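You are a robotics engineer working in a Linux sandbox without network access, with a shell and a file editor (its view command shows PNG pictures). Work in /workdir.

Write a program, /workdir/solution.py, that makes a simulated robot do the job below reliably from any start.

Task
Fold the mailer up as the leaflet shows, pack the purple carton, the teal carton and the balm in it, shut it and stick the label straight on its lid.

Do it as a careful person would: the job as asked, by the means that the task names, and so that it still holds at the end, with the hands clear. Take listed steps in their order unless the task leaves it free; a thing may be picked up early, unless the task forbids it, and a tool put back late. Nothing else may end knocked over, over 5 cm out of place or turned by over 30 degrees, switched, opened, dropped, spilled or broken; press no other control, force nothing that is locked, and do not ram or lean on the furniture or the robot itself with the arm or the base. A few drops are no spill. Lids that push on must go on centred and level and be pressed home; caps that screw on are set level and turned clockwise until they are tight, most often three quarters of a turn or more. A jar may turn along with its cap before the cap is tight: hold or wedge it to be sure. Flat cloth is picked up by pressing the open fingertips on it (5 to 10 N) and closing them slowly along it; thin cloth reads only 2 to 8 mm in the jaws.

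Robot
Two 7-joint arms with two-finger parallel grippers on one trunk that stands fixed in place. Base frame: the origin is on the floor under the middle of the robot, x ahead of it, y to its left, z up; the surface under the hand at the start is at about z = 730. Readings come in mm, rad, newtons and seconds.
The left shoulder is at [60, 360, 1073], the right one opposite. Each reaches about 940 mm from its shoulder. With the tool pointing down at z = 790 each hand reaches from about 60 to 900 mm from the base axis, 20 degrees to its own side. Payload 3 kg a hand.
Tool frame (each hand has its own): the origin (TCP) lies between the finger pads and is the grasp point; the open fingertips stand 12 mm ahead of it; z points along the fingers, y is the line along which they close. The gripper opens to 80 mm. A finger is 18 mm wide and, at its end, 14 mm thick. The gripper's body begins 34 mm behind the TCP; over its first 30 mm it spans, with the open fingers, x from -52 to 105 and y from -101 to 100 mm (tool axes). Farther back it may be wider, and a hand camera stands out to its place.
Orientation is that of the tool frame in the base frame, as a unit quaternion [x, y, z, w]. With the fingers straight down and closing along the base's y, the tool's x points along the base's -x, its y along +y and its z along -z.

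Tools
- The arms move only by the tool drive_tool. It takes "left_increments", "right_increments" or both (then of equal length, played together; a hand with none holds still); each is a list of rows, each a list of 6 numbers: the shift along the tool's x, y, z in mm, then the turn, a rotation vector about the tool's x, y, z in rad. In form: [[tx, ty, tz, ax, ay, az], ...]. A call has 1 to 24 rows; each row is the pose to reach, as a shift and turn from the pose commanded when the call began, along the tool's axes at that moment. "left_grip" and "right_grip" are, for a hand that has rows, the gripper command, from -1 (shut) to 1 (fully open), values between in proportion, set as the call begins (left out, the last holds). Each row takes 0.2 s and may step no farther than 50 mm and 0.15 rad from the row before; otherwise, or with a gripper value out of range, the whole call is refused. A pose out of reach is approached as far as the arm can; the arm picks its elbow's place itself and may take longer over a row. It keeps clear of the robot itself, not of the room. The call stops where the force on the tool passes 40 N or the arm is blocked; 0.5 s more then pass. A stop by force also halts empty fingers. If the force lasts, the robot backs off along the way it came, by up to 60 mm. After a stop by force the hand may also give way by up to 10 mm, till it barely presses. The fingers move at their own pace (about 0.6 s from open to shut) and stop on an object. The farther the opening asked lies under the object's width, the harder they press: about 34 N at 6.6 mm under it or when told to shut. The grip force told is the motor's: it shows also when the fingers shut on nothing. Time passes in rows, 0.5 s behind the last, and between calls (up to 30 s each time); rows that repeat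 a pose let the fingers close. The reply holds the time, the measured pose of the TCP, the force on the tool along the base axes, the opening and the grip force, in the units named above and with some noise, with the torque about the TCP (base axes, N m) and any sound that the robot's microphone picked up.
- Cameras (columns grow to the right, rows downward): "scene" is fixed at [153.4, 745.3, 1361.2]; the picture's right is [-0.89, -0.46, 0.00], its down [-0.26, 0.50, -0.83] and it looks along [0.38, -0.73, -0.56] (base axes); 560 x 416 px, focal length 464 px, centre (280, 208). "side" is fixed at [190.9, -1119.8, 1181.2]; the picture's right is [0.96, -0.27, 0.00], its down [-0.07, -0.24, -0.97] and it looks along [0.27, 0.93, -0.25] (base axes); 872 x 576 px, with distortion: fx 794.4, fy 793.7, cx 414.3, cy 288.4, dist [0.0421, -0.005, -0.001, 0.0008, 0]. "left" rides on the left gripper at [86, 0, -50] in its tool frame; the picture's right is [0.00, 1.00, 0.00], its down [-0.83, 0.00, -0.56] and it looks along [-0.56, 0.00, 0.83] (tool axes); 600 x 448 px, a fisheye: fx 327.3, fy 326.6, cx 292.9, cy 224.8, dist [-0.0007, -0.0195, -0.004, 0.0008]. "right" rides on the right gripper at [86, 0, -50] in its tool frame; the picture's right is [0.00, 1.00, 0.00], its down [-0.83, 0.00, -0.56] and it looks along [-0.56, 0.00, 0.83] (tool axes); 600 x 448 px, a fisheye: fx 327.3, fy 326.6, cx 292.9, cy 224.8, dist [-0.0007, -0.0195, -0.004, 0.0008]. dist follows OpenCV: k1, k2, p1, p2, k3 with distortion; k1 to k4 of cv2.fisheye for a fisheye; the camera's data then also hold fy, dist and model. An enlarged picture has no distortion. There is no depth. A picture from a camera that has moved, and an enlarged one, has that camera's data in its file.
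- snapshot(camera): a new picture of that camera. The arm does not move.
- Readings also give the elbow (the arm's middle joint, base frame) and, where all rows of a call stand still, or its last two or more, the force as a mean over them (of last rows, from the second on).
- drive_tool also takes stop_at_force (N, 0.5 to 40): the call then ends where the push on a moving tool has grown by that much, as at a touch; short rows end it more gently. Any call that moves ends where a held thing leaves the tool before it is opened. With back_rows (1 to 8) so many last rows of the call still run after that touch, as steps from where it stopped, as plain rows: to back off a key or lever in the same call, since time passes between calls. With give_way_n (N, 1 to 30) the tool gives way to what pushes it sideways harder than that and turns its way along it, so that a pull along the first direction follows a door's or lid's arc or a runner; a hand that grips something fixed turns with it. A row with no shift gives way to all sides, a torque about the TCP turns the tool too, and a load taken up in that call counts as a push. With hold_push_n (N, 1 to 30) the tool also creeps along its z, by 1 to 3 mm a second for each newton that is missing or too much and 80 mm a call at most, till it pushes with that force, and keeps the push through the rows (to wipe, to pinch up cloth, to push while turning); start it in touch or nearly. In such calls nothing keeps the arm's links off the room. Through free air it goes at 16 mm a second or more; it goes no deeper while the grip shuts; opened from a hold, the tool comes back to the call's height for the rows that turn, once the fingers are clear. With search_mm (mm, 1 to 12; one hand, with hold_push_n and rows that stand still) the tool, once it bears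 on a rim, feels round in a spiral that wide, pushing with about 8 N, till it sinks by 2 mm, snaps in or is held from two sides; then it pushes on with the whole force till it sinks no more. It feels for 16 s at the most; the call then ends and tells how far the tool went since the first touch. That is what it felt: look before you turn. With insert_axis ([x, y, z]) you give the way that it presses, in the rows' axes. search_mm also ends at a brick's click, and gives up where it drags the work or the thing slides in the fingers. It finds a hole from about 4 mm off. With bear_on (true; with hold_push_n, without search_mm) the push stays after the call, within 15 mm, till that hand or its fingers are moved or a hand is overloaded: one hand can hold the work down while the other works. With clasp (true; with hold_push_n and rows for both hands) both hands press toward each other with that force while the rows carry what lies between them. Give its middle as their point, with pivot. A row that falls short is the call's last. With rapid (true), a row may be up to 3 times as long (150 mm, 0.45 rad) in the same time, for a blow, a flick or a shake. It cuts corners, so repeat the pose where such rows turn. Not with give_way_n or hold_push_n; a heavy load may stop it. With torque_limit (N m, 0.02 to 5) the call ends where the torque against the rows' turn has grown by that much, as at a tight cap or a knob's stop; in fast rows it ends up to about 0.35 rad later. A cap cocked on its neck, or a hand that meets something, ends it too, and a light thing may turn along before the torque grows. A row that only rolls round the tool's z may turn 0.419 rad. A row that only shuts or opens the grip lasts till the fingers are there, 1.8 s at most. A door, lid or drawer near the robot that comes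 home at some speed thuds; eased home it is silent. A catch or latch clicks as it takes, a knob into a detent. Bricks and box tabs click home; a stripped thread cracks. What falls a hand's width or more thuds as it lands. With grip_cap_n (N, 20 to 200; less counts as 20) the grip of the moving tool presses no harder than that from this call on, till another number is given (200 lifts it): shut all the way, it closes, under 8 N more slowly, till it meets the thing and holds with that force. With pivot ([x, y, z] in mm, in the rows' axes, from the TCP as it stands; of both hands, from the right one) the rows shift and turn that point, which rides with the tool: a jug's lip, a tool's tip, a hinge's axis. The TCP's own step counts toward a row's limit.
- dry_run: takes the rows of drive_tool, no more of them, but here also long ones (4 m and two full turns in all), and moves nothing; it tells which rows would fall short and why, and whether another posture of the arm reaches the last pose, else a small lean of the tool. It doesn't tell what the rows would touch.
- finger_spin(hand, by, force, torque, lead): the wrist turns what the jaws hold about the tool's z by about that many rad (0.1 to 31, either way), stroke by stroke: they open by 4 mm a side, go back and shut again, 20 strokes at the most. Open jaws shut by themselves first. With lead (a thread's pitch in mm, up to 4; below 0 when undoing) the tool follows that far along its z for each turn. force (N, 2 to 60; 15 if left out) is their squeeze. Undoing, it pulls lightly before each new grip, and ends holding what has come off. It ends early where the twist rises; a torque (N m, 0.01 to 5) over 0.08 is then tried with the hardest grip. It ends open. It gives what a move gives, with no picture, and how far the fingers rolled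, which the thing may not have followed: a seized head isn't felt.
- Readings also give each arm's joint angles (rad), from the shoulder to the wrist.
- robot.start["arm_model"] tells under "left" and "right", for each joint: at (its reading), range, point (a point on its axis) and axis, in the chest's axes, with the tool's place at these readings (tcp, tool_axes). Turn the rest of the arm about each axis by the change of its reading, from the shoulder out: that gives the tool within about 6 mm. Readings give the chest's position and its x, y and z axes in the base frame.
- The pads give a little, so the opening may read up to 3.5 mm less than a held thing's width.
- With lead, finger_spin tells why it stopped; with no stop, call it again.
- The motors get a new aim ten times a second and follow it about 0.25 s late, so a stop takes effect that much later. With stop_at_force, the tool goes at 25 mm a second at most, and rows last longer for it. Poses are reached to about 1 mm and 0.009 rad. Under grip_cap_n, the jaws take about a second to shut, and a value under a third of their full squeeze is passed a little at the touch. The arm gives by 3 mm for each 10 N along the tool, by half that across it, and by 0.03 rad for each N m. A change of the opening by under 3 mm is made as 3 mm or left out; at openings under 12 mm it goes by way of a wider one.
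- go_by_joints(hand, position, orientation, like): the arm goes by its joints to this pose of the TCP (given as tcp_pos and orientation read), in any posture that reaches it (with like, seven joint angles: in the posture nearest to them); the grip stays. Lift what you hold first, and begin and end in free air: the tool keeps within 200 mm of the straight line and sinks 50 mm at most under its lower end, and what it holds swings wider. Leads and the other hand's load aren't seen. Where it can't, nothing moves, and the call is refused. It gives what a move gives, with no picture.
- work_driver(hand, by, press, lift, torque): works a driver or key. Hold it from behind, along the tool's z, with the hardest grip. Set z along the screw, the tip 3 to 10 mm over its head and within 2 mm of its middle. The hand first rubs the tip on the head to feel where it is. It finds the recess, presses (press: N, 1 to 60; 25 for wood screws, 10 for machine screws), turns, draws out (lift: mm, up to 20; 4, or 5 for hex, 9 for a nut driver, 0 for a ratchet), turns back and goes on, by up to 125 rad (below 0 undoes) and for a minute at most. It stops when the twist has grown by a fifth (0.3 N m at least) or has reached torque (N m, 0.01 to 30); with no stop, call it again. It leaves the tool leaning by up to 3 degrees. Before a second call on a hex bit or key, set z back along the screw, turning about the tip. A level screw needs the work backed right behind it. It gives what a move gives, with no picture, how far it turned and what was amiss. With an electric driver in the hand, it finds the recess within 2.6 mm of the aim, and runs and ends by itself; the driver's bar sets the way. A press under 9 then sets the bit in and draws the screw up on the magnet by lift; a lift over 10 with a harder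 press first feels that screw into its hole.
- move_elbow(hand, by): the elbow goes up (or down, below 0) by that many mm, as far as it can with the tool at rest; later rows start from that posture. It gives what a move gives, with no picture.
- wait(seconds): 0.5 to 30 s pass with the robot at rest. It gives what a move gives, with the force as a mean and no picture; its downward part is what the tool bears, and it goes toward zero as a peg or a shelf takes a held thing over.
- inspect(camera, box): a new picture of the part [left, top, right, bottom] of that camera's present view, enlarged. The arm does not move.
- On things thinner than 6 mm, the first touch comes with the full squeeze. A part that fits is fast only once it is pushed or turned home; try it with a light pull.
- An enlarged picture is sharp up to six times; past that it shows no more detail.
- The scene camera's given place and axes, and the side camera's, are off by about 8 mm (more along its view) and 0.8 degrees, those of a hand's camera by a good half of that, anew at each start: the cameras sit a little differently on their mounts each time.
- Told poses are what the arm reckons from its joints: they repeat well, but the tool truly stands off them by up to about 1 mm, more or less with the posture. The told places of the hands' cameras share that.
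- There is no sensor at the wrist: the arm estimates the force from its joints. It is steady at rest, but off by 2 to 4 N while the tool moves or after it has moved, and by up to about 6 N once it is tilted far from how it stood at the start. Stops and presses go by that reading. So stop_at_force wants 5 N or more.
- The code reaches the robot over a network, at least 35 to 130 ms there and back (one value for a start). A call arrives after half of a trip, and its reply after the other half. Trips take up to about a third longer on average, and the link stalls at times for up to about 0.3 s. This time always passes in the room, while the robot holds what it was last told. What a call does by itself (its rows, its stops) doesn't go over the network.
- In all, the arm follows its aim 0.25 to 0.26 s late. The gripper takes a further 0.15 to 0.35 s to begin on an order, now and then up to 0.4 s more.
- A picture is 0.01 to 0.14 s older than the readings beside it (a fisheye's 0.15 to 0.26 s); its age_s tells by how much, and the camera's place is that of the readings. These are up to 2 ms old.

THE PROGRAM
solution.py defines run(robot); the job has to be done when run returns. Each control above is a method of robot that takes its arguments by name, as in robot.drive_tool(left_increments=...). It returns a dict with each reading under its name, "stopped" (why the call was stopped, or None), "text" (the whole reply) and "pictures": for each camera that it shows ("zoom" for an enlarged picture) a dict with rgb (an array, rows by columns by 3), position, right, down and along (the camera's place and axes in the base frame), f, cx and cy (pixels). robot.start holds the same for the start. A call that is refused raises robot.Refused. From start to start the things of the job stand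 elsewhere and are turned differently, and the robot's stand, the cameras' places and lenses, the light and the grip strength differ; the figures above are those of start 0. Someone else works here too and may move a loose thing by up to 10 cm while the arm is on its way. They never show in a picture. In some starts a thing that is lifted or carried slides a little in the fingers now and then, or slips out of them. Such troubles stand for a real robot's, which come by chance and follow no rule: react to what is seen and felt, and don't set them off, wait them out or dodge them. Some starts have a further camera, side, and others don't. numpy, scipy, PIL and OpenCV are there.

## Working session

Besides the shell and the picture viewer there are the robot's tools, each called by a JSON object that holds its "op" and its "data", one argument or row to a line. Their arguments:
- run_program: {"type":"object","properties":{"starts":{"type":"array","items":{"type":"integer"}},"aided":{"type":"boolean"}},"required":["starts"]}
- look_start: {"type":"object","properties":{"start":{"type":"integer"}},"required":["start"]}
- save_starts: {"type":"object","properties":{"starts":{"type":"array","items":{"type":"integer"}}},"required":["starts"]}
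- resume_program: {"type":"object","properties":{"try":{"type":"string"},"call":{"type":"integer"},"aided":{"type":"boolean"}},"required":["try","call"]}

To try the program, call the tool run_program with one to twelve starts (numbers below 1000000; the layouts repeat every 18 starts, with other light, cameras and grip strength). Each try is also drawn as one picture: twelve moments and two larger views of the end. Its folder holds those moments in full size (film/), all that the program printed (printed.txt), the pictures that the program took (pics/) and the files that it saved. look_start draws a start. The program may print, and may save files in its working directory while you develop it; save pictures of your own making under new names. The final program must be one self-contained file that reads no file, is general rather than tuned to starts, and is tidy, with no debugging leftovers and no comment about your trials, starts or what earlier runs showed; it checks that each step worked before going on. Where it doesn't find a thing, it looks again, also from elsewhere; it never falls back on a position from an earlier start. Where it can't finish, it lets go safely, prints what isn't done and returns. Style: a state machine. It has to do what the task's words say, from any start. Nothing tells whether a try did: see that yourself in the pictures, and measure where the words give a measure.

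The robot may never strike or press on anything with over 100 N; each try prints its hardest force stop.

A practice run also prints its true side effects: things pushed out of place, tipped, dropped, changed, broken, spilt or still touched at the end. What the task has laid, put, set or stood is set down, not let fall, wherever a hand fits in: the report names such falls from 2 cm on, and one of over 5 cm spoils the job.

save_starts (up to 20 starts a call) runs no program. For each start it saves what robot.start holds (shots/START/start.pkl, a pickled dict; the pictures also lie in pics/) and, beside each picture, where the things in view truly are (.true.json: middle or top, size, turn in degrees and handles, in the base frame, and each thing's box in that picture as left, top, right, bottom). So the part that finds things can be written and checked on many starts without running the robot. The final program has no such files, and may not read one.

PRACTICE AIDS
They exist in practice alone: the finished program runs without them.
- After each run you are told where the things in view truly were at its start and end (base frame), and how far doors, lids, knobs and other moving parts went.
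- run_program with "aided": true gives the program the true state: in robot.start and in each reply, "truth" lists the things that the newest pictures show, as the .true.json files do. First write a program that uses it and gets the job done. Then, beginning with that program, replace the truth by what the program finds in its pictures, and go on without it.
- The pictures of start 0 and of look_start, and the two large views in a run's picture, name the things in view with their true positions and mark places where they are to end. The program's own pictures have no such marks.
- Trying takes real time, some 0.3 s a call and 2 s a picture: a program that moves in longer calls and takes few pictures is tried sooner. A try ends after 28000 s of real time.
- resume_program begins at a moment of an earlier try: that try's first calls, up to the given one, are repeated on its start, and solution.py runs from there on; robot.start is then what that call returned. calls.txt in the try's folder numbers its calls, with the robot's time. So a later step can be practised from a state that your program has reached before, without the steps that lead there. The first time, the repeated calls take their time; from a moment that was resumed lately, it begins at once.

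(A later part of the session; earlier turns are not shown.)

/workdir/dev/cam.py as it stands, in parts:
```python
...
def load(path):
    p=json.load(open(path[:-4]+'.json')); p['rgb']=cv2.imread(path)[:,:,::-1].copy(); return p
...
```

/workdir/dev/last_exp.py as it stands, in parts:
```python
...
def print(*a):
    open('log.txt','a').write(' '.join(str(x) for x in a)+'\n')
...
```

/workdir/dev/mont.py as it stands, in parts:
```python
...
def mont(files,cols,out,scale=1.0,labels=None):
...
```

```bash
cd /workdir; cat dev/steps.py
```

```text
def mark(b,name): print(f'--- {name} done at t={b.last["t"]:.1f}')
EAR=dict(u=85,v=95,L=57,pre=4.5,tilt=-8,r=44)
WING=dict(u=198,v=87,L=54,pre=6.5,tilt=0,r=42)
def raise_pair(b,F):
    M=b.trueM(); w=60
    def L(s,a,pre): return M@tool(ori(0,0,s*4),[0,s*w/2,12],[F['u'],s*(F['v']+(F['L']-pre)*cosd(a)+1.5*sind(a)),(F['L']-pre)*sind(a)+0.5])
    b.move(**both(lambda s:[up(L(s,0,-6),45),up(L(s,0,-6),6)]),lw=w,rw=w)
    b.move(**both(lambda s:[L(s,0,-6),L(s,0,F['pre'])]),step=4); b.say('in')
    b.move(**both(lambda s:[L(s,a,F['pre']) for a in (8,16,24,31)]),step=5); b.say('s1')
    b.move(**both(lambda s:[L(s,20,1),L(s,12,-8),up(L(s,12,-8),35)]),step=12); b.say('s1 off')
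def crease_pair(b,F,hold=0):
    M=b.M
    def P(s,a,r,dz=12,lean=0):
        return M@tool(ori(-90*s,F['tilt']*min(1,a/90),s*lean),[-9,0,12],[F['u'],s*(F['v']+r*cosd(a)+1.5*sind(a)),max(1,1.5+r*sind(a)-1.5*cosd(a)-dz)])
    L=F['L']
    b.move(**both(lambda s:[up(P(s,0,L+6),60),up(P(s,0,L+6),8)]),lw=0,rw=0); b.move(**both(lambda s:P(s,0,L+6)),step=4); b.say('ready')
    b.move(**both(lambda s:[P(s,a,L-p) for a,p in ((5,1),(15,2),(30,2),(45,1),(60,0),(75,0))]+[P(s,90,L,L-F['r'])]),step=8); b.say('90')
    b.move(**both(lambda s:[P(s,a,F['r'],0,(a-90)*.2) for a in (100,110,120,130,140,150,158,162,165,167,169)]),step=8); b.say('170')
    if hold: b.note(b.r.wait(seconds=hold)); b.say('held')
    b.move(**both(lambda s:[P(s,a,F['r'],0,(a-90)*.2) for a in range(160,79,-20)]),step=16); b.say('rel')
    b.move(**both(lambda s:up(b.cmd[SIDE[s]],40)))
def front_wall(b,top=152,hold=6):
    M=b.trueM(); w=56; lean=12
    H=M@tool(ori(-90,-2,22),[9,0,12],[92,55,4])
    def P(a,pre=0):
        r=np.interp(a,[78,110],[55.5,46])
        if a<=78: d,r=7,62.5-pre
        else: d=0
        return M@tool(ori(90,-lean,-15),[0,w/2,12-d],[-61.5-r*cosd(a)-1.5*sind(a),-42,1.5+r*sind(a)-1.5*cosd(a)])
    b.move(left=up(H,80),right=up(P(0,-8),80),lw=80,rw=w)
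    b.move(left=up(H,8),right=up(P(0,-8),20)); press(b,'left',H,8); b.say('hold')
    b.go('right',[P(0,-8),P(0,0),P(0,3)],step=8); b.say('in')
    for A in ((5,10),(15,20,30),(40,50,60),(70,78,90,100),(110,120,130),(top,)):
        b.go('right',[P(a,np.interp(a,[0,15,45],[3,3,0])) for a in A],step=8); b.say(f'a={A[-1]}')
    b.note(b.r.wait(seconds=hold))
    b.go('right',[P(a) for a in range(top-15,79,-15)]+[P(70,-6)],step=14); b.say('rel')
    b.move(left=up(H,100),right=up(b.cmd['right'],80)); b.say('up')

def about(axis,point,a): return tool(Rot.from_rotvec(np.radians(a)*np.array(axis,float)).as_matrix(),point,point)
def wall_tilt(k,a): return about((0,k,0),(k*61.5,0,1.5),90-a)
def front_grip(s,v,a=88,out=0,z=36):
    return wall_tilt(-1,a)@tool(ori(-90*s,0,s*out),TIP,[-61.5,v,z])
def hold_front(b,s,v,a=88,out=0,z=36):
    h=SIDE[s]; G=b.M@front_grip(s,v,a,out,z)
    b.go(h,[up(G,70)],44); b.go(h,G,step=15); b.setw(h,0); b.say('hold front')
    return G
def let_go(b,h,w=30,z=80):
    b.setw(h,w); P=b.cmd[h]; b.go(h,[P@T([0,0,-35]),up(P@T([0,0,-35]),z-35)])
def park(b,s):
    b.go(SIDE[s],b.M@tool(ori(-45*s),TIP,[-20,s*260,230]))
def lid_pose(a,beta): return about((0,-1,0),(61.5,0,1.5),a)@about((0,-1,0),(124,0,1.5),beta-a)
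def back_wall(b,d=52,lean=24,hv=-42,top=150,hold=7):
    M=b.trueM(); h,o='left','right'
    G=tool(ori(0,lean),TIP,[124+d,87,23]); H=M@tool(ori(0,-6),[9,0,12],[-27,hv,3])
    b.move(left=up(M@G,80),right=up(H,100),lw=40,rw=80)
    b.move(left=M@G,right=up(H,10),step=15); b.setw(h,0); b.say('wing')
    press(b,o,H,10); b.say('hold')
    for A in ((8,16,24),(32,40,50),(65,80,100),(115,128,140),(top,)):
        b.go(h,[M@lid_pose(a,0)@G for a in A],step=8); b.say(f'a={A[-1]}')
    b.note(b.r.wait(seconds=hold)); b.say('held')
    b.go(h,[M@lid_pose(*a)@G for a in((130,0),(110,0),(90,0))],step=10); b.say('back')
    let_go(b,h); b.go(o,up(H,110)); b.say('off')
def hold_side(b,s):
    H=b.M@tool(ori(-90*s,0,-s*6),[-9,0,12],[0,s*183,3]); h=SIDE[s]
    b.go(h,[up(H,110),up(H,12)],80); press(b,h,H,8); b.say('hold side'); return H
def ear(b,s,k,top=140,hold=5,a0=None):
    h=SIDE[s]; r=34
    yaw,lean,start={(1,1):(-90,12,0),(-1,1):(90,12,0),(-1,-1):(90,0,-4),(1,-1):(90,0,14)}[s,k]
    G=tool(ori(yaw,0,s*lean),TIP,[k*61.5,s*(95+r),40])
    P=lambda t,a=87:b.M@wall_tilt(k,a)@about((0,0,s*k),(k*61.5,s*95,0),t)@G
    a0=a0 or (76 if k>0 else 86)
    b.go(h,up(P(start,a0),75),60); b.go(h,P(start,a0),step=15); b.setw(h,0); b.say(f'ear {s} {k}')
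    b.go(h,[P(t) for t in np.linspace(start,top,9)],turn=0.13); b.say('twisted')
    b.note(b.r.wait(seconds=hold))
    b.go(h,[P(t) for t in np.linspace(top,84,4)]); let_go(b,h,24); b.say('ear done')
def ears(b,s):
    H=hold_side(b,-s); ear(b,s,-1); ear(b,s,1); b.go(SIDE[-s],up(H,110))
def dirv(a): return np.array([cosd(a),sind(a)])
def chain(a,f,r=61.5): return np.array([98.4,1.5])+62.6*dirv(a)+7*dirv(a+f/2)+r*dirv(a+f)
def lift_sides(b,hold=5):
    M=b.trueM(); w=50
    def L(s,a,f,pre=0,over=0,lean=4):
        e=chain(a,f,61.5-pre-over)+1.5*dirv(a+f-90)
        return M@tool(ori(0,0,s*lean),[0,s*w/2,12],[0,s*e[0],e[1]+0.5])
    b.move(**both(lambda s:[up(L(s,0,0,-8),90),up(L(s,0,0,-8),8)]),lw=w,rw=w)
    b.move(**both(lambda s:[L(s,0,0,-8),L(s,0,0,5)]),step=4); b.say('in')
    for A in (((3,3,5,0,4),(6,6,5,0,4),(10,10,5,0,4)),((15,15,5,1,4),(22,20,4,2,5),(30,26,3,4,6)),((38,34,0,9,8),(46,42,0,11,10)),((54,52,0,12,14),(60,58,0,12,18))):
        b.move(**both(lambda s:[L(s,*a) for a in A]),step=6); b.say(f'{A[-1]}')
    b.note(b.r.wait(seconds=hold))
    b.move(**both(lambda s:[L(s,*a) for a in((46,42,0,11,10),(34,32,0,10,8),(26,24,-4,8,8))]),step=12); b.say('rel')
    b.move(**both(lambda s:up(b.cmd[SIDE[s]],70)))
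def tip_box(b,s,hs=None,v=45,top=84,hold=6,lean=0):
    hs=hs or s; h=SIDE[hs]; M=b.M
    G=front_grip(hs,-s*v,87,lean*hs*s,17)
    b.go(h,up(M@G,90),40); b.go(h,[up(M@G,12)],step=20); b.go(h,M@G,step=6); b.setw(h,0); b.say('grip')
    P=lambda a:M@up(about((-s,0,0),(0,s*98.4,1.5),a)@G,-2*min(1,a/20))
    for A in ((8,16,24),(32,40,48),(56,64,72),(78,top)):
        b.go(h,[P(a) for a in A],step=14); b.say(f'roll {A[-1]}')
    b.note(b.r.wait(seconds=hold))
    b.go(h,[P(a) for a in np.linspace(top,0,11)[1:]],step=22); b.say('down')
    let_go(b,h,30,100); b.say('off')
def hold_back(b,s,a0=68,beta=-20,to=91):
    h=SIDE[s]; G=tool(ori(0,22),TIP,[124+54,s*87,22])
    P=lambda a,be:b.M@lid_pose(a,be)@G
    b.go(h,up(P(a0,beta),70),40); b.go(h,P(a0,beta),step=15); b.setw(h,0); b.say('wing')
    b.go(h,P(to,beta+to-a0),step=8); b.say('back up')
def roll_side(b,s,helper=None,release=None,u=0):
    h=SIDE[s]; M=b.M
    def F(a,f,r,gap,lean,back):
        e=chain(a,f,r)+1.5*dirv(a+f-90)
        return M@tool(ori(0,0,s*lean),[0,-s*(gap/2+13.2*back),12],[u,s*e[0],e[1]])
    S=F(30,0,64,0,0,1)
    b.go(h,[up(S,80),S],0,grip_cap_n=200); b.say('ready')
    b.go(h,[F(39,0,50,0,0,1),F(55,2,50,0,4,1),F(70,6,51,0,8,1),F(85,12,52,0,12,1)],step=8); b.say('p1')
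    b.go(h,[F(87,30,52,64,15,1),F(87,45,52,64,15,1),F(87,60,52,64,15,1)],64,step=6); b.say('p2')
    if helper: helper()
    b.go(h,[F(87,78,39,64,15,0),F(87,92,39,64,15,0),F(88,105,39,64,15,0)],step=5); b.say('p3')
    for f,r,g,lean in ((120,40,50,12),(135,41,41,9),(150,41,33,6),(165,40,23,2)):
        b.go(h,[F(89,f,r,g,lean,0)]*2,g,step=6); b.say(f'f={f}')
        if f==135 and release: release()
    seat(b,s)
def seat(b,s):
    h=SIDE[s]; P=lambda z,a=0:b.M@tool(ori(0,a,0),TIP,[0,s*94.7,z]); side=SIDE[s]
    b.go(h,[P(24),P(24),P(25),P(26)],0); fine(b,'shut',h,side)
    for i in range(5):
        if b.width(h)<10.5: break
        b.go(h,[P(26,4),P(26,-4),P(26,0)],turn=0.05); fine(b,'rock',h,side)
    b.go(h,[P(24)]*2,grip_cap_n=20)
    for i in range(3):
        Z=b.cmd[h]
        b.go(h,[Z]*6+[Z@about((0,1,0),TIP,a) for a in (2,4,2,0,-2,-4,-2,0)],hold_push_n=26); b.cmd[h]=b.pose(h); heard='click' in b.last['text']; fine(b,'seated',h,side)
        if heard: break
    b.go(h,P(22),step=5,grip_cap_n=200); b.setw(h,26); b.go(h,P(100)); fine(b,'off',h,side)
def odd(b):
    print('   odd:',[k for k in b.last if k not in KNOWN and k not in('stopped','text','truth','pictures')],[round(b.last[h+'_gripper_force']) for h in HANDS])
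def fine(b,tag,h,side='right'):
    b.snap('side' if side=='right' else 'scene'); I=inv(b.M)
    g=lambda n:b.tr.get('mailer '+n,{}).get('now') if 'mailer '+n in b.fresh else None
    print(f"[{b.last['t']:.1f}] {tag}: out {g(side+' outer wall')} top {g(side+' wall top')} in {g(side+' inner wall')} F {g('front wall')} B {g('back wall')} |",(I@b.pose(h))[:3,3],'d',I[:3,:3]@(b.cmd[h][:3,3]-b.pose(h)[:3,3]),'F',I[:3,:3]@b.force(h),'w',b.width(h),b.last[h+'_gripper_force'],[l for l in b.last['text'].split('\n') if l.split(':')[0] not in KNOWN and 'ruth' not in l and 'mean' not in l][:4])
def step_aside(b,s,w=30,rise=40):
    h=SIDE[s]; b.setw(h,w); P=b.cmd[h]@T([0,0,-rise])
    b.go(h,[P,T(b.M[:3,:3]@[0,s*60,15])@P,T(b.M[:3,:3]@[0,s*170,110])@P])
def touch(R,at,w=0):
    c=np.array([[x,y*(w/2+13.2),12] for x in(-9,9) for y in(-1,1)]); z=(c@R.T)[:,2]
    return tool(R,c[z<z.min()+0.1].mean(0),at)
def pack(b,name,v):
    t=b.tr[name]; c=t['centre']; top=t['foot_top_z'][1]
    G=tool(ori(t['yaw']),TIP,[c[0],c[1],top-11]); D=b.M@tool(ori(0),TIP,[3,v,24.5])
    hi=lambda P:up(P,910-P[2,3])
    b.go('right',[hi(G),up(G,25)],42,grip_cap_n=20); b.go('right',G,step=10); b.setw('right',0); b.say('grip '+name)
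    b.go('right',[up(G,30),hi(G),hi(D),up(D,30)]); b.go('right',D,step=10); b.say('down')
    b.setw('right',33); b.go('right',[up(D,30),hi(D)]); b.say('packed')
def e2(a): return np.array([-cosd(a),sind(a)])
def lid_pt(g,th=0,r=0,a=0):
    p=L0+(120-a)*e2(g)+r*e2(g-th)
    return p+1.5*(e2(g-th+90) if r else e2(g+90))
def shut_lid(b,v=40,th=102):
    M=b.M; h='left'
    def F(g,t,w=40):
        d=g-t
        if d>0: p=lid_pt(g,t,44); y=-(w/2+13.2)
        else: p=lid_pt(g,t,31); y=-w/2
        return M@tool(ori(-90),[0,y,12],[p[0],v,p[1]])
    def roof(g,t,a):
        p,q=lid_pt(g,t,31),lid_pt(g,a=a); d=q-p; m=(p+q)/2
        return M@tool(ori(-90,-math.degrees(math.atan2(d[1],d[0]))),TIP,[m[0],v,m[1]]),np.linalg.norm(d)
    G=M@tool(ori(0,-20),TIP,[-38,-94.7,40])
    S=F(170,55)
    b.move(left=up(S,60),right=G@T([0,0,-70]),lw=40,rw=30,grip_cap_n=200); b.move(left=S,right=G,step=15); b.setw('right',0); b.go('right',up(G,-2)); b.say('hold')
    for A in (((168,72),(165,85)),((160,94),(153,th),(145,th)),((130,th),(115,th),(th+1,th)),((th-1,th),(90,th))):
        b.go(h,[F(*a) for a in A],step=10); b.say(f'g={A[-1][0]}')
        if A[-1][0] in(145,90): b.zoom('side',[80,0,130],300)
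    b.setw('right',26); P=G@T([0,0,-42]); b.go('right',[P,T(M[:3,:3]@[-20,-60,15])@P,T(M[:3,:3]@[-20,-170,110])@P]); b.say('free')
    b.go(h,[F(g,th+2) for g in (80,70,60)],step=10); b.say('g=60')
    for g,t,a in ((50,107,34),(40,112,45),(33,114,45),(27,114,45),(20,112,45)):
        P,w=roof(g,t,a); b.go(h,P,w,step=5); b.say(f'g={g} w={w:.0f}')
        if g in(33,20): b.zoom('side',[0,0,70],300)
    q=lid_pt(19,a=45); R=lambda q,w:M@tool(ori(-90),[0,w/2,12],[q[0],v,q[1]])
    b.go(h,R(q,w),step=5); b.say('upright')
    b.go(h,[R(lid_pt(g,a=48),64) for g in (19,18,14,10,5,0,-2)],64,step=4); b.say('shut')
    b.note(b.r.wait(seconds=3)); b.say('held')
    b.go(h,R(lid_pt(3,a=48),64),step=2); b.say('ease'); b.go(h,up(b.cmd[h],90)); b.say('off'); b.note(b.r.wait(seconds=5)); b.zoom('side',[0,0,70],300); b.say('rest')

L0=np.array([63.,64.])
def tuck_pt(g,t=0,r=0): return L0+120*e2(g)+r*e2(g-t)
def hold_box(b):
    G=b.M@tool(ori(0,-20),TIP,[-38,-94.7,40])
    b.go('right',[up(G@T([0,0,-45]),60),G@T([0,0,-45])],30,grip_cap_n=200); b.go('right',G,step=15); b.setw('right',0); b.go('right',up(G,-2)); b.say('hold')
    return G
def free_box(b):
    G=b.cmd['right']; b.setw('right',26); P=G@T([0,0,-42]); R=b.M[:3,:3]; b.go('right',[P,T(R@[-20,-60,15])@P,T(R@[-20,-130,60])@P]); b.say('free')
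def crease_tuck(b,v=40,hold=3):
    M=b.M; w=56
    def far(p,lean): return M@tool(ori(-90,lean),[0,w/2,12],[p[0],v,p[1]])
    def pin(g,t,r=35): p=tuck_pt(g,t,r); return M@tool(ori(-90,g-t-90),TIP,[p[0],v,p[1]])
    def ramp(g,lean,d=15): return far(tuck_pt(g,0,56)+1.5*e2(g+90)-d*e2(90+lean),lean)
    b.go('left',[far((250,170),10),far((250,100),25)],w); b.go('left',[far((248,45),28),ramp(183,28)],step=12); b.zoom('side',[180,0,80],300); b.say('under')
    b.go('left',[ramp(170,30),ramp(160,34),ramp(150,38),pin(131,0)],step=12); b.zoom('side',[150,0,120],300); b.say('raised')
    b.setw('left',0); b.say('pinched')
    for A in (((138,15),(146,32)),((154,50),(162,70)),((168,90),(173,108)),((176,126),)):
        b.go('left',[pin(*a) for a in A],step=12,turn=0.1); b.say(f'{A[-1]}')
        if A[-1][0]==162: free_box(b)
    b.zoom('side',[150,0,100],300); b.note(b.r.wait(seconds=hold))
    b.go('left',[pin(168,100),pin(160,75)],step=12); b.say('back')
    b.setw('left',30); b.go('left',b.cmd['left']@T([0,0,-50])); b.zoom('side',[150,0,100],300); b.say('creased')
def back_stop(b,v=-32,lean=42,dv=-12):
    M=b.M; B=M@tool(Rx(-dv)@ori(180,lean),[-9,0,12],[64,v,40]); sh=lambda *d:T(M[:3,:3]@d)
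    b.go('right',[M@T([0,-270,200],ori(60)),M@T([90,-270,180],ori(130)),sh(25,-190,75)@B,sh(25,-60,25)@B,sh(12,0,0)@B],80); b.say('behind')
    b.go('right',B,step=5); b.say('stop')
def tuck_finger(g,t,w,r=31,v=40,lean=0): return tool(ori(-90,lean),[0,-w/2,12],np.insert(lid_pt(g,t,r),1,v))
def close_lid(b,v=40):
    M=b.M; h='left'
    def roof(g,t,r,a):
        p,q=lid_pt(g,t,r),lid_pt(g,a=a); d=q-p; m=(p+q)/2
        return M@tool(ori(-90,-math.degrees(math.atan2(d[1],d[0]))),TIP,[m[0],v,m[1]]),np.linalg.norm(d)
    b.go(h,[M@tuck_finger(g,t,44,v=v) for g,t in ((60,96),(55,104))],44,step=10); b.say('g=55')
    for g,t,r,a in ((50,110,34,38),(40,116,34,48),(33,118,34,55),(26,118,32,60),(19,114,29,62)):
        P,w=roof(g,t,r,a); b.go(h,P,w,step=5); b.say(f'g={g} w={w:.0f}')
        if g in(50,33,19): b.zoom('side',[0,0,90],300)
    q=lid_pt(17,a=62); R=lambda q,w:M@tool(ori(-90),[0,w/2,12],[q[0],v,q[1]])
    b.go(h,R(q,w+14),w+14,step=5); b.say('upright')
    b.go(h,[R(lid_pt(g,a=62),80) for g in (17,16,14,10,5,0,-2,-4)],80,step=4); b.say('shut'); b.zoom('side',[0,0,70],300)
    b.note(b.r.wait(seconds=3)); b.say('held')
    b.go(h,R(lid_pt(3,a=62),80),step=2); b.say('ease'); b.go(h,up(b.cmd[h],90)); b.say('off'); b.note(b.r.wait(seconds=5)); b.zoom('side',[0,0,70],300); b.say('rest')
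def label_grip(tau=40,rho=20,depth=14):
    R=Ry(tau-90)@ori(-90,0,rho)
    return tool(R,[9*(rho>0)*0+0,0,12],[-45+depth,0,0])
```

```bash
cd /workdir; cat dev/clear.py dev/arm.py dev/fake.py dev/off.py dev/cam.py dev/mont.py dev/mk.sh dev/l.sh dev/tops.py; ls runs | tail -30; cat shots/0/pics/*left*.true.json | head -c 3000; ls shots/0 shots/0/pics
```

```text
# ---- practice only: clearance checks
def _panels():
    P={'base':(None,None,None,[(-61.5,-98.3),(61.5,-98.3),(61.5,98.3),(-61.5,98.3)])}
    rect=lambda a,b,c,d:[(a,c),(b,c),(b,d),(a,d)]
    P['front wall']=('base',(-61.5,0),(0,1),rect(-124,-61.5,-95,95))
    P['back wall']=('base',(61.5,0),(0,-1),rect(61.5,124,-95,95))
    P['lid']=('back wall',(124,0),(0,-1),rect(124,244,-87,87))
    P['tuck flap']=('lid',(244,0),(0,-1),[(244,-83),(285,-83),(300,-68),(300,68),(285,83),(244,83)])
    for s,n in((1,'left'),(-1,'right')):
        m=lambda pts:[(u,s*v) for u,v in pts]
        for k,w in((-1,'front'),(1,'back')):
            P[f'{n} {w} ear']=(w+' wall',(0,s*95),(s,0),m([(k*64,95),(k*121,95),(k*119,130),(k*106,152),(k*64,152)]))
        P[n+' lid wing']=('lid',(0,s*87),(s,0),m([(127,87),(238,87),(219,141),(178,141),(146,120)]))
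        P[n+' outer wall']=('base',(0,s*98.4),(s,0),m(rect(-63,63,98.4,161)))
        P[n+' wall top']=(n+' outer wall',(0,s*161),(s,0),m(rect(-60,60,161,168)))
        P[n+' inner wall']=(n+' wall top',(0,s*168),(s,0),m([(-60,168),(60,168),(56.5,229.5),(-56.5,229.5)]))
    return P
_P=_panels()
def _frames(ang):
    F={}
    for n,(par,pt,ax,_) in _P.items():
        if par is None: F[n]=np.eye(4); continue
        R=Rot.from_rotvec(np.radians(ang.get(n,0))*np.array([*ax,0.])).as_matrix()
        F[n]=F[par]@tool(R,[*pt,1.5],[*pt,1.5])
    return F
def _fill(poly,step=5):
    poly=np.array(poly,np.float32); lo,hi=poly.min(0),poly.max(0)
    pts=[(x,y) for x in np.arange(lo[0],hi[0],step*2) for y in np.arange(lo[1],hi[1],step*2) if cv2.pointPolygonTest(poly,(float(x),float(y)),False)>=0]
    for a,c in zip(poly,np.roll(poly,-1,0)):
        pts+=list(np.linspace(a,c,int(np.linalg.norm(a-c)/3)+2))
    return np.c_[np.array(pts),np.full(len(pts),1.5),np.ones(len(pts))]
_PP={n:_fill(p[3]) for n,p in _P.items()}
def _boxes(w):
    B={'body':[(-21,21,-98,98,-46,-34),(-31,31,-102,102,-85,-46),(-31,31,-70,70,-100,-85)],'box':[(-52,-30,-20,20,-78,-42)],
       'cam':[(78,105,-16,16,-74,-46),(30,80,-10,10,-85,-58)],'wrist':[(-44,44,-30,30,-270,-100),(-30,30,-44,44,-270,-100)]}
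    B['finger']=[(-10.5,10.5,*sorted((s*w/2,s*(w/2+y))),z0,z1) for s in(1,-1) for y,z0,z1 in((18,-14,-5.5),(25,-34,-14))]
    B['tip']=[(-9,9,*sorted((s*w/2,s*(w/2+13.2))),-5.5,12) for s in(1,-1)]
    return {k:np.array(v,float) for k,v in B.items()}
def _sd(pts,bx):
    c=(bx[:,0::2]+bx[:,1::2])/2; e=(bx[:,1::2]-bx[:,0::2])/2
    q=np.abs(pts[:,None,:3]-c)-e
    return (np.linalg.norm(np.maximum(q,0),axis=2)+np.minimum(q.max(2),0)).min()
def _edges(bx):
    o=[]
    for b in bx:
        for i in range(3):
            t=np.linspace(b[2*i],b[2*i+1],int((b[2*i+1]-b[2*i])/7)+2); j,k=(i+1)%3,(i+2)%3
            for a in b[2*j:2*j+2]:
                for c in b[2*k:2*k+2]:
                    p=np.ones((len(t),4)); p[:,i]=t; p[:,j]=a; p[:,k]=c; o.append(p)
    return np.vstack(o)
def hands_gap(A,wa,B,wb):
    if np.linalg.norm(A[:3,3]-B[:3,3])>480: return 999,''
    best=(999,'')
    for X,wx,Y,wy,f in((A,wa,B,wb,0),(B,wb,A,wa,1)):
        by=_boxes(wy); al=np.vstack(list(by.values()))
        for n,bx in _boxes(wx).items():
            p=_edges(bx)@(inv(Y)@X).T; d=_sd(p,al)
            if d<best[0]: m=min(by,key=lambda k:_sd(p,by[k])); best=(d,f'{m}/{n}' if f else f'{n}/{m}')
    return best
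def card_gaps(H,w,ang,limit=4):
    F=_frames(ang); o=[]
    for part,bx in _boxes(w).items():
        if part=='tip': continue
        z=(_edges(bx)@H.T)[:,2].min()
        if z<limit: o.append(f'{part}/table {z:.0f}')
        for n in _P:
            d=_sd(_PP[n]@(inv(H)@F[n]).T,bx)-1.5
            if d<limit: o.append(f'{part}/{n} {d:.0f}')
    return o
def _check(s):
    ang={n[7:]:t['now'] for n,t in s.tr.items() if 'now' in t and n.startswith('mailer ')}
    t=s.tr['mailer']; I=inv(T([t['centre'][0],t['centre'][1],730],Rz(t['yaw']+90)))
    o=[h[0].upper()+':'+x for h in HANDS if s.pose(h)[2,3]<1020 for x in card_gaps(I@s.pose(h),s.width(h),ang)]
    d,n=hands_gap(s.pose('left'),s.width('left'),s.pose('right'),s.width('right'))
    if d<15: o.append(f'HANDS {n} {d:.0f}')
    return ' !'+', '.join(o) if o else ''
Bot.check=_check
"offline arm model: FK, incremental IK, sphere clearances"
import pickle,numpy as np
from scipy.spatial.transform import Rotation as Rot
_d=pickle.load(open('/workdir/shots/0/start.pkl','rb')); AM=_d['arm_model']; CH=np.array([0,0,1073.])
class Arm:
    def __init__(s,h):
        m=AM[h]; s.q0=np.array(m['at']); s.p=np.array(m['point'])+CH; s.a=np.array(m['axis']); s.a/=np.linalg.norm(s.a,axis=1)[:,None]
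        s.rng=np.array(m['range']); s.T0=np.eye(4); s.T0[:3,3]=np.array(m['tcp'])+CH; s.T0[:3,:3]=Rot.from_matrix(np.array(m['tool_axes']).T).as_matrix()
        sg=1 if h=="left" else -1; W=s.p[4]; a5,a6,a7=sg*s.a[4],s.a[5],sg*s.a[6]; J=s.p[6]+a7*107; E=s.p[3]; a4=s.a[3]
        S=[(5,W-a6*k,55) for k in(40,72)]+[(5,W-a6*92+a5*k,35) for k in(60,120)]+[(5,W+a5*k,60) for k in(180,240,300)]
        S+=[(6,W,52),(6,(W+J)/2,48)]+[(6,J+a7*k,44) for k in(36,0,-40)]+[(7,J+a7*k,44) for k in(-70,-90)]
        S+=[(4,E+a4*k,62) for k in(-50,50)]
        s.nh=len(S); S+=[(7,(s.T0@np.array([0,y,-66,1]))[:3],36) for y in(-68,-25,25,68)]
        s.S=S; s.q=s.q0.copy(); s.rest=np.array([0,-0.15,0,2.3,0,1.0,0])
    def frames(s,q):
        F=[np.eye(4)]
        for i in range(7):
            R=Rot.from_rotvec(s.a[i]*(q[i]-s.q0[i])).as_matrix(); G=np.eye(4); G[:3,:3]=R; G[:3,3]=s.p[i]-R@s.p[i]; F.append(F[-1]@G)
        return F
    def fk(s,q): return s.frames(q)[7]@s.T0
    def spheres(s,q=None):
        F=s.frames(s.q if q is None else q)
        return np.array([F[l][:3,:3]@p+F[l][:3,3] for l,p,r in s.S]),np.array([r for l,p,r in s.S],float)
    def ik(s,P,it=12,k=0.15):
        q=s.q.copy()
        for n in range(it):
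            F=s.frames(q); X=F[7]@s.T0
            e=np.r_[(P[:3,3]-X[:3,3])/1000,Rot.from_matrix(P[:3,:3]@X[:3,:3].T).as_rotvec()]
            Jm=np.zeros((6,7))
            for i in range(7):
                a=F[i][:3,:3]@s.a[i]; p=F[i][:3,:3]@s.p[i]+F[i][:3,3]; Jm[:3,i]=np.cross(a,X[:3,3]-p)/1000; Jm[3:,i]=a
            Ji=Jm.T@np.linalg.inv(Jm@Jm.T+1e-5*np.eye(6))
            w=np.array([1,1,1,1,1,1,.0])
            dq=Ji@e+(k if n<it-3 else 0)*(np.eye(7)-Ji@Jm)@(w*(s.rest-q))
            q=np.clip(q+dq*min(1,0.3/max(abs(dq).max(),1e-9)),s.rng[:,0],s.rng[:,1])
        s.q=q; X=s.fk(q)
        return np.linalg.norm(X[:3,3]-P[:3,3])+200*Rot.from_matrix(P[:3,:3]@X[:3,:3].T).magnitude()
    def margin(s):
        m=np.minimum(s.q-s.rng[:,0],s.rng[:,1]-s.q); return m.min(),int(m.argmin())+1
def gap(A,B,qa=None,qb=None):
    pa,ra=A.spheres(qa); pb,rb=B.spheres(qb)
    D=np.linalg.norm(pa[:,None]-pb,axis=2)-ra[:,None]-rb; D[A.nh:,B.nh:]=999; i,j=map(int,np.unravel_index(D.argmin(),D.shape))
    return D.min(),(A.S[i][0]+(i>=A.nh),B.S[j][0]+(j>=B.nh))
if __name__=='__main__':
    import json; np.set_printoptions(precision=2,suppress=True,linewidth=200)
    L,R=Arm('left'),Arm('right')
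    for o in json.load(open('/workdir/runs/032_start0/joints.json')):
        e=np.linalg.norm(L.fk(o['L'])[:3,3]-np.array(o['PL'])[:3,3])
        for _ in range(4): L.ik(np.array(o['PL'])); R.ik(np.array(o['PR']))
        print(o['tag'],'%.1f'%e,gap(L,R,o['L'],o['R']),'ik',gap(L,R),L.q-o['L'],R.q-o['R'])
exec(open('/workdir/dev/off.py').read())
class _R:
    def wait(s,**k): return {}
class Fake(Bot):
    def __init__(s,M,quiet=False):
        s.M=M; s.r=_R(); s.last={'t':0}; s.w={'left':80,'right':80}; s.A={'left':AL,'right':AR}; s.quiet=quiet
        for A in (AL,AR): A.q=A.q0.copy()
        s.cmd={h:s.A[h].fk(s.A[h].q) for h in HANDS}; s.reset()
    def reset(s): s.g=(999,);s.hg=(999,);s.jm=(9,);s.err=0
    def note(s,r): return r
    def trueM(s): return s.M
    def zoom(s,*a): pass
    def pose(s,h): return s.cmd[h]
    def move(s,left=None,right=None,step=40,turn=0.14,lw=None,rw=None,**kw):
        paths={h:([p] if isinstance(p,np.ndarray) else list(p)) for h,p in zip(HANDS,(left,right)) if p is not None}
        n=max(len(p) for p in paths.values())
        for p in paths.values(): p+= [p[-1]]*(n-len(p))
        if lw is not None: s.w['left']=lw
        if rw is not None: s.w['right']=rw
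        for k in range(n):
            m=1; prev=dict(s.cmd)
            for h in paths:
                d,a=apart(prev[h],paths[h][k]); m=max(m,math.ceil(d/45),math.ceil(a/.25))
            for j in range(1,m+1):
                for h in paths:
                    s.cmd[h]=between(prev[h],paths[h][k],j/m); s.err=max(s.err,s.A[h].ik(s.cmd[h],7)); mm,jj=s.A[h].margin(); s.jm=min(s.jm,(round(float(mm),2),h[0]+str(jj)))
                d,kk=gap(AL,AR); s.g=min(s.g,(round(d),kk))
                if j==m or j%2==0:
                    d,kk=hands_gap(s.cmd['left'],s.w['left'],s.cmd['right'],s.w['right']); s.hg=min(s.hg,(round(d),kk))
        return s.last
    def say(s,tag,hands=None):
        bad=s.g[0]<28 or s.hg[0]<8 or s.jm[0]<0.12 or s.err>2
        if bad or not s.quiet: print('  ','!!' if bad else '  ',tag,'arm',s.g,'hand',s.hg,'jm',s.jm,'err%.0f'%s.err)
        s.reset()
exec(open('/workdir/dev/steps.py').read())
def mark(b,n): pass
LAY=((225,65),(285,220),(350,15),(360,150))
import sys; sys.path.insert(0,'/workdir/dev')
from arm import Arm,gap
exec(open('/workdir/dev/base.py').read().replace('def print','def _p'))
exec(open('/workdir/dev/clear.py').read())
AL,AR=Arm('left'),Arm('right')
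def solve(A,P,fresh):
    if fresh:
        A.q=A.q0.copy(); X=A.fk(A.q)
        for t in np.linspace(0,1,6)[1:]: A.ik(between(X,P,t),6)
    return A.ik(P,8)
def ev(pairs,wl=40,wr=40,hands=True):
    "pairs: list of (PL,PR); returns min arm gap, min hand gap, min joint margin, max err"
    g=hg=(999,);jm=(9,);err=0
    for i,(PL,PR) in enumerate(pairs):
        for n,A,P in(('L',AL,PL),('R',AR,PR)):
            err=max(err,solve(A,P,i==0)); m,j=A.margin(); jm=min(jm,(round(float(m),2),n+str(j),i))
        d,k=gap(AL,AR); g=min(g,(round(d),k,i))
        if hands: d,k=hands_gap(PL,wl,PR,wr); hg=min(hg,(round(d),k,i))
    return f'arm{g} hand{hg} jm{jm} err{err:.0f}'
import numpy as np, cv2, json
def load(path):
    p=json.load(open(path[:-4]+'.json')); p['rgb']=cv2.imread(path)[:,:,::-1].copy(); return p
def project(pic,P):
    P=np.asarray(P,float)-np.asarray(pic['position'])
    x,y,z=P@np.asarray(pic['right']),P@np.asarray(pic['down']),P@np.asarray(pic['along'])
    f=pic['f'];fy=pic.get('fy',f);m=pic.get('model')
    if m=='fisheye':
        r=np.hypot(x,y)+1e-9; t=np.arctan2(r,z); k=pic['dist']
        td=t*(1+k[0]*t**2+k[1]*t**4+k[2]*t**6+k[3]*t**8)
        td=np.where(t>1.35,9,td)
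        a,b=x/r*td,y/r*td
    else:
        z=np.maximum(z,1e-3)
        a,b=x/z,y/z
        if m:
            k1,k2,p1,p2,k3=pic['dist']; r2=a*a+b*b; s=1+k1*r2+k2*r2*r2+k3*r2**3
            a,b=a*s+2*p1*a*b+p2*(r2+2*a*a),b*s+p1*(r2+2*b*b)+2*p2*a*b
    return np.stack([f*a+pic['cx'],fy*b+pic['cy']],-1)
def rect(pic,o,ex,ey,w,h,res):
    j,i=np.meshgrid(np.arange(int(w/res)),np.arange(int(h/res)))
    P=np.asarray(o)+(j*res)[...,None]*np.asarray(ex)+(i*res)[...,None]*np.asarray(ey)
    uv=project(pic,P).astype(np.float32)
    return cv2.remap(pic['rgb'],uv[...,0],uv[...,1],cv2.INTER_CUBIC)
import cv2,numpy as np,sys
def mont(files,cols,out,scale=1.0,labels=None):
    ims=[cv2.imread(f) if isinstance(f,str) else f for f in files]
    h=max(i.shape[0] for i in ims);w=max(i.shape[1] for i in ims)
    rows=(len(ims)+cols-1)//cols
    M=np.zeros((rows*h,cols*w,3),np.uint8)
    for k,i in enumerate(ims):
        y,x=k//cols*h,k%cols*w
        M[y:y+i.shape[0],x:x+i.shape[1]]=i
        if labels: cv2.putText(M,str(labels[k]),(x+5,y+20),0,0.6,(0,255,255),2)
    if scale!=1: M=cv2.resize(M,None,fx=scale,fy=scale,interpolation=cv2.INTER_AREA if scale<1 else cv2.INTER_CUBIC)
    cv2.imwrite(out,M)
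if __name__=='__main__':
    mont(sys.argv[4:],int(sys.argv[2]),sys.argv[1],float(sys.argv[3]),[f.split('/')[-1][:-4] if 'shots' not in f else f.split('/')[1] for f in sys.argv[4:]])
#!/bin/bash
# mk.sh: solution.py = helpers + steps + stdin (body of go(b))
cat dev/base.py dev/clear.py dev/steps.py > solution.py
echo "def go(b):" >> solution.py
cat - >> solution.py
cat >> solution.py <<'F'
def run(robot):
    b=Bot(robot)
    try: go(b)
    except RuntimeError as e: print('ABORT',e)
F
#!/bin/bash
dev/last.sh "$@" | sed 's/ !.*//; s/R[BF]E=90 //g; s/L[BF]E=90 //g; s/[LR]OW=90 //g'; date; tail -1 $(ls -d runs/* | tail -1)/calls.txt
import sys; sys.path.insert(0,'dev')
from cam import *; from mont import mont
import pickle, json
ims=[]
for s in range(18):
    p=load(f'shots/{s}/pics/000_scene.png')
    im=rect(p,[1000,650,730],[0,-1,0],[-1,0,0],1100,800,2.5)
    im=np.ascontiguousarray(im[:,:,::-1])
    for x in range(300,1000,100): cv2.line(im,(0,int((1000-x)/2.5)),(8,int((1000-x)/2.5)),(0,255,255),1)
    for y in range(-400,700,100): cv2.line(im,(int((650-y)/2.5),312),(int((650-y)/2.5),320),(0,255,255) if y else (0,0,255),1)
    ims.append(im)
mont(ims,4,'v/a.png',1.0,list(range(18)))
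063_start0
064_start0
065_start0
066_start0
067_start0
068_start0
069_start0
070_start0
071_start0
072_start0
073_start0
074_start0
075_start0
075_start1
075_start10
075_start11
075_start2
075_start3
075_start4
075_start5
075_start6
075_start7
075_start8
075_start9
076_start12
076_start13
076_start14
076_start15
076_start16
076_start17
{"time_s": 0.0, "things": [{"name": "mailer", "centre": [529.0, 147.0, 731.0], "size": [196.0, 123.0, 3.0], "yaw": -106.0, "tilt": 0, "foot_top_z": [730.0, 733.0], "box": [198, 50, 389, 185]}, {"name": "purple carton", "centre": [774.0, -134.0, 749.0], "size": [74.0, 27.0, 27.0], "yaw": -12.0, "tilt": 0, "foot_top_z": [736.0, 763.0], "box": [110, 253, 136, 297]}, {"name": "mailer inside", "top": [533.0, 146.0, 733.0], "size": [152.0, 96.0], "yaw": -106.0}, {"name": "teal carton", "centre": [760.0, -189.0, 749.0], "size": [74.0, 27.0, 27.0], "yaw": -15.0, "tilt": 0, "foot_top_z": [736.0, 763.0], "box": [82, 245, 108, 290]}, {"name": "balm", "centre": [746.0, -244.0, 747.0], "size": [70.0, 26.0, 22.0], "yaw": -18.0, "tilt": 0, "foot_top_z": [736.0, 758.0], "box": [59, 239, 81, 279]}, {"name": "label", "centre": [410.0, -187.0, 805.0], "size": [60.0, 90.0, 0.0], "yaw": -76.0, "tilt": 0, "foot_top_z": [804.0, 806.0], "box": [-27, 11, 59, 126]}, {"name": "label feeder", "centre": [447.0, -178.0, 767.0], "size": [120.0, 118.0, 75.0], "yaw": -76.0, "tilt": 0, "foot_top_z": [730.0, 805.0], "box": [-28, 7, 117, 163]}, {"name": "swatch stick", "centre": [624.0, -368.0, 748.0], "size": [136.0, 17.0, 5.0], "yaw": 89.0, "tilt": 0, "foot_top_z": [745.0, 750.0], "box": [-14, 195, 27, 208]}, {"name": "swatch stick", "centre": [658.0, -368.0, 748.0], "size": [136.0, 17.0, 5.0], "yaw": 90.0, "tilt": 0, "foot_top_z": [745.0, 750.0], "box": [-8, 214, 33, 223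]}, {"name": "mailer front wall", "centre": [440.0, 173.0, 731.0], "moves": "turns", "axis": [0.28, 0.96, 0.0], "pivot": [470.0, 165.0, 731.0], "now": 0.0, "shut_open": [90.0, 0.0], "box": [217, -2, 405, 97]}, {"name": "swatch stick", "centre": [691.0, -368.0, 748.0], "size": [136.0, 17.0, 5.0], "yaw": 91.0, "tilt": 0, "foot_top_z": [745.0, 750.0], "box": [-1, 229, 39, 237]}, {"name": "mailer back wall", "centre": [618.0, 121.0, 731.0], "moves": "turns", "axis": [-0.28, -0.96, 0.0], "pivot": [588.0, 130.0, 731.0], "now": -0.0, "shut_open": [90.0, 0.0], "box": [194, 144, 347, 222]}, {"name": "mailer left outer wall", "centre": [565.0, 272.0, 731.0], "moves": "turns", "axis": [0.96, -0.28, 0.0], "pivot": [556.0, 242.0, 731.0], "now": 0.0, "shut_open": [90.0, 0.0], "box": [345, 94, 435, 199]}, {"name": "mailer right outer wall", "centre": [492.0, 23.0, 731.0], "moves": "turns", "axis": [-0.96, 0.28, 0.0], "pivot": [501.0, 53.0, 731.0], "now": 0.0, "shut_open": [90.0, 0.0], "box": [152, 33, 221, 148]}, {"name": "mailer left front ear", "centre": [475.0, 291.0, 731.0], "handles": [[485.0, 311.0, 731.0]], "moves": "turns", "axis": [0.96, -0.28, 0.0], "pivot": [465.0, 265.0, 731.0], "now": -0.0, "shut_open": [90.0, 0.0], "box": [378, 47, 441, 110]}, {"name": "mailer right front ear", "centre": [406.0, 56.0, 731.0], "handles": [[404.0, 33.0, 731.0]], "moves": "turns", "axis": [-0.96, 0.28, 0.0], "pivot": [412.0, 83.0, 731.0], "now": -0.0, "shut_open": [90.0, 0.0], "box": [173, -6, 235, 52]}]}shots/0:
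pics
start.pkl

shots/0/pics:
000_left.json
000_left.png
000_left.true.json
000_right.json
000_right.png
000_right.true.json
000_scene.json
000_scene.png
000_scene.true.json
000_side.json
000_side.png
000_side.true.json
```

View /workdir/start0/pics/000_scene.png

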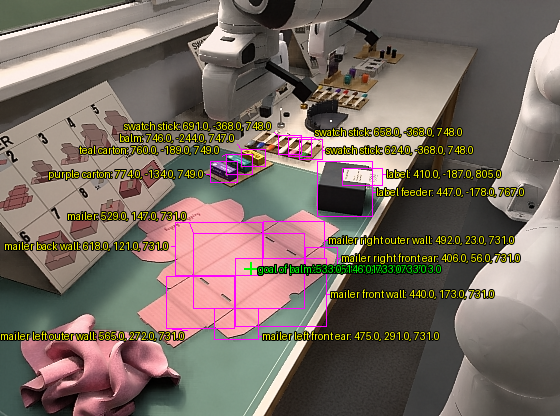

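```bash
cd /workdir; cat > /tmp/a.py <<'E'
import sys; sys.path.insert(0,'dev')
from cam import *; from mont import mont
import pickle
for s in (0,3):
    D=pickle.load(open(f'data/s{s}.pkl','rb'))
    mont([d['pic']['rgb'][:,:,::-1] for d in D],3,f'v/s{s}.png',0.9,list(range(8)))
    print({k:v for k,v in D[0]['pic'].items() if k!='rgb'})
E
python /tmp/a.py
```

```text
{'position': array([ 328.9,  260.1, 1159. ]), 'right': array([ 0.0039,  1.    , -0.0044]), 'down': array([ 0.9375, -0.0021,  0.348 ]), 'along': array([ 0.348 , -0.0055, -0.9375]), 'f': 327.3, 'cx': 292.9, 'cy': 224.8, 'fy': 326.6, 'dist': array([-0.0007, -0.0195, -0.004 ,  0.0008]), 'model': 'fisheye', 'age_s': 0.234}
{'position': array([ 329.7,  260.4, 1159.4]), 'right': array([-0.0011,  1.    , -0.0011]), 'down': array([0.9391, 0.0014, 0.3437]), 'along': array([ 3.437e-01, -6.000e-04, -9.391e-01]), 'f': 327.3, 'cx': 292.9, 'cy': 224.8, 'fy': 326.6, 'dist': array([-0.0007, -0.0195, -0.004 ,  0.0008]), 'model': 'fisheye', 'age_s': 0.234}
```

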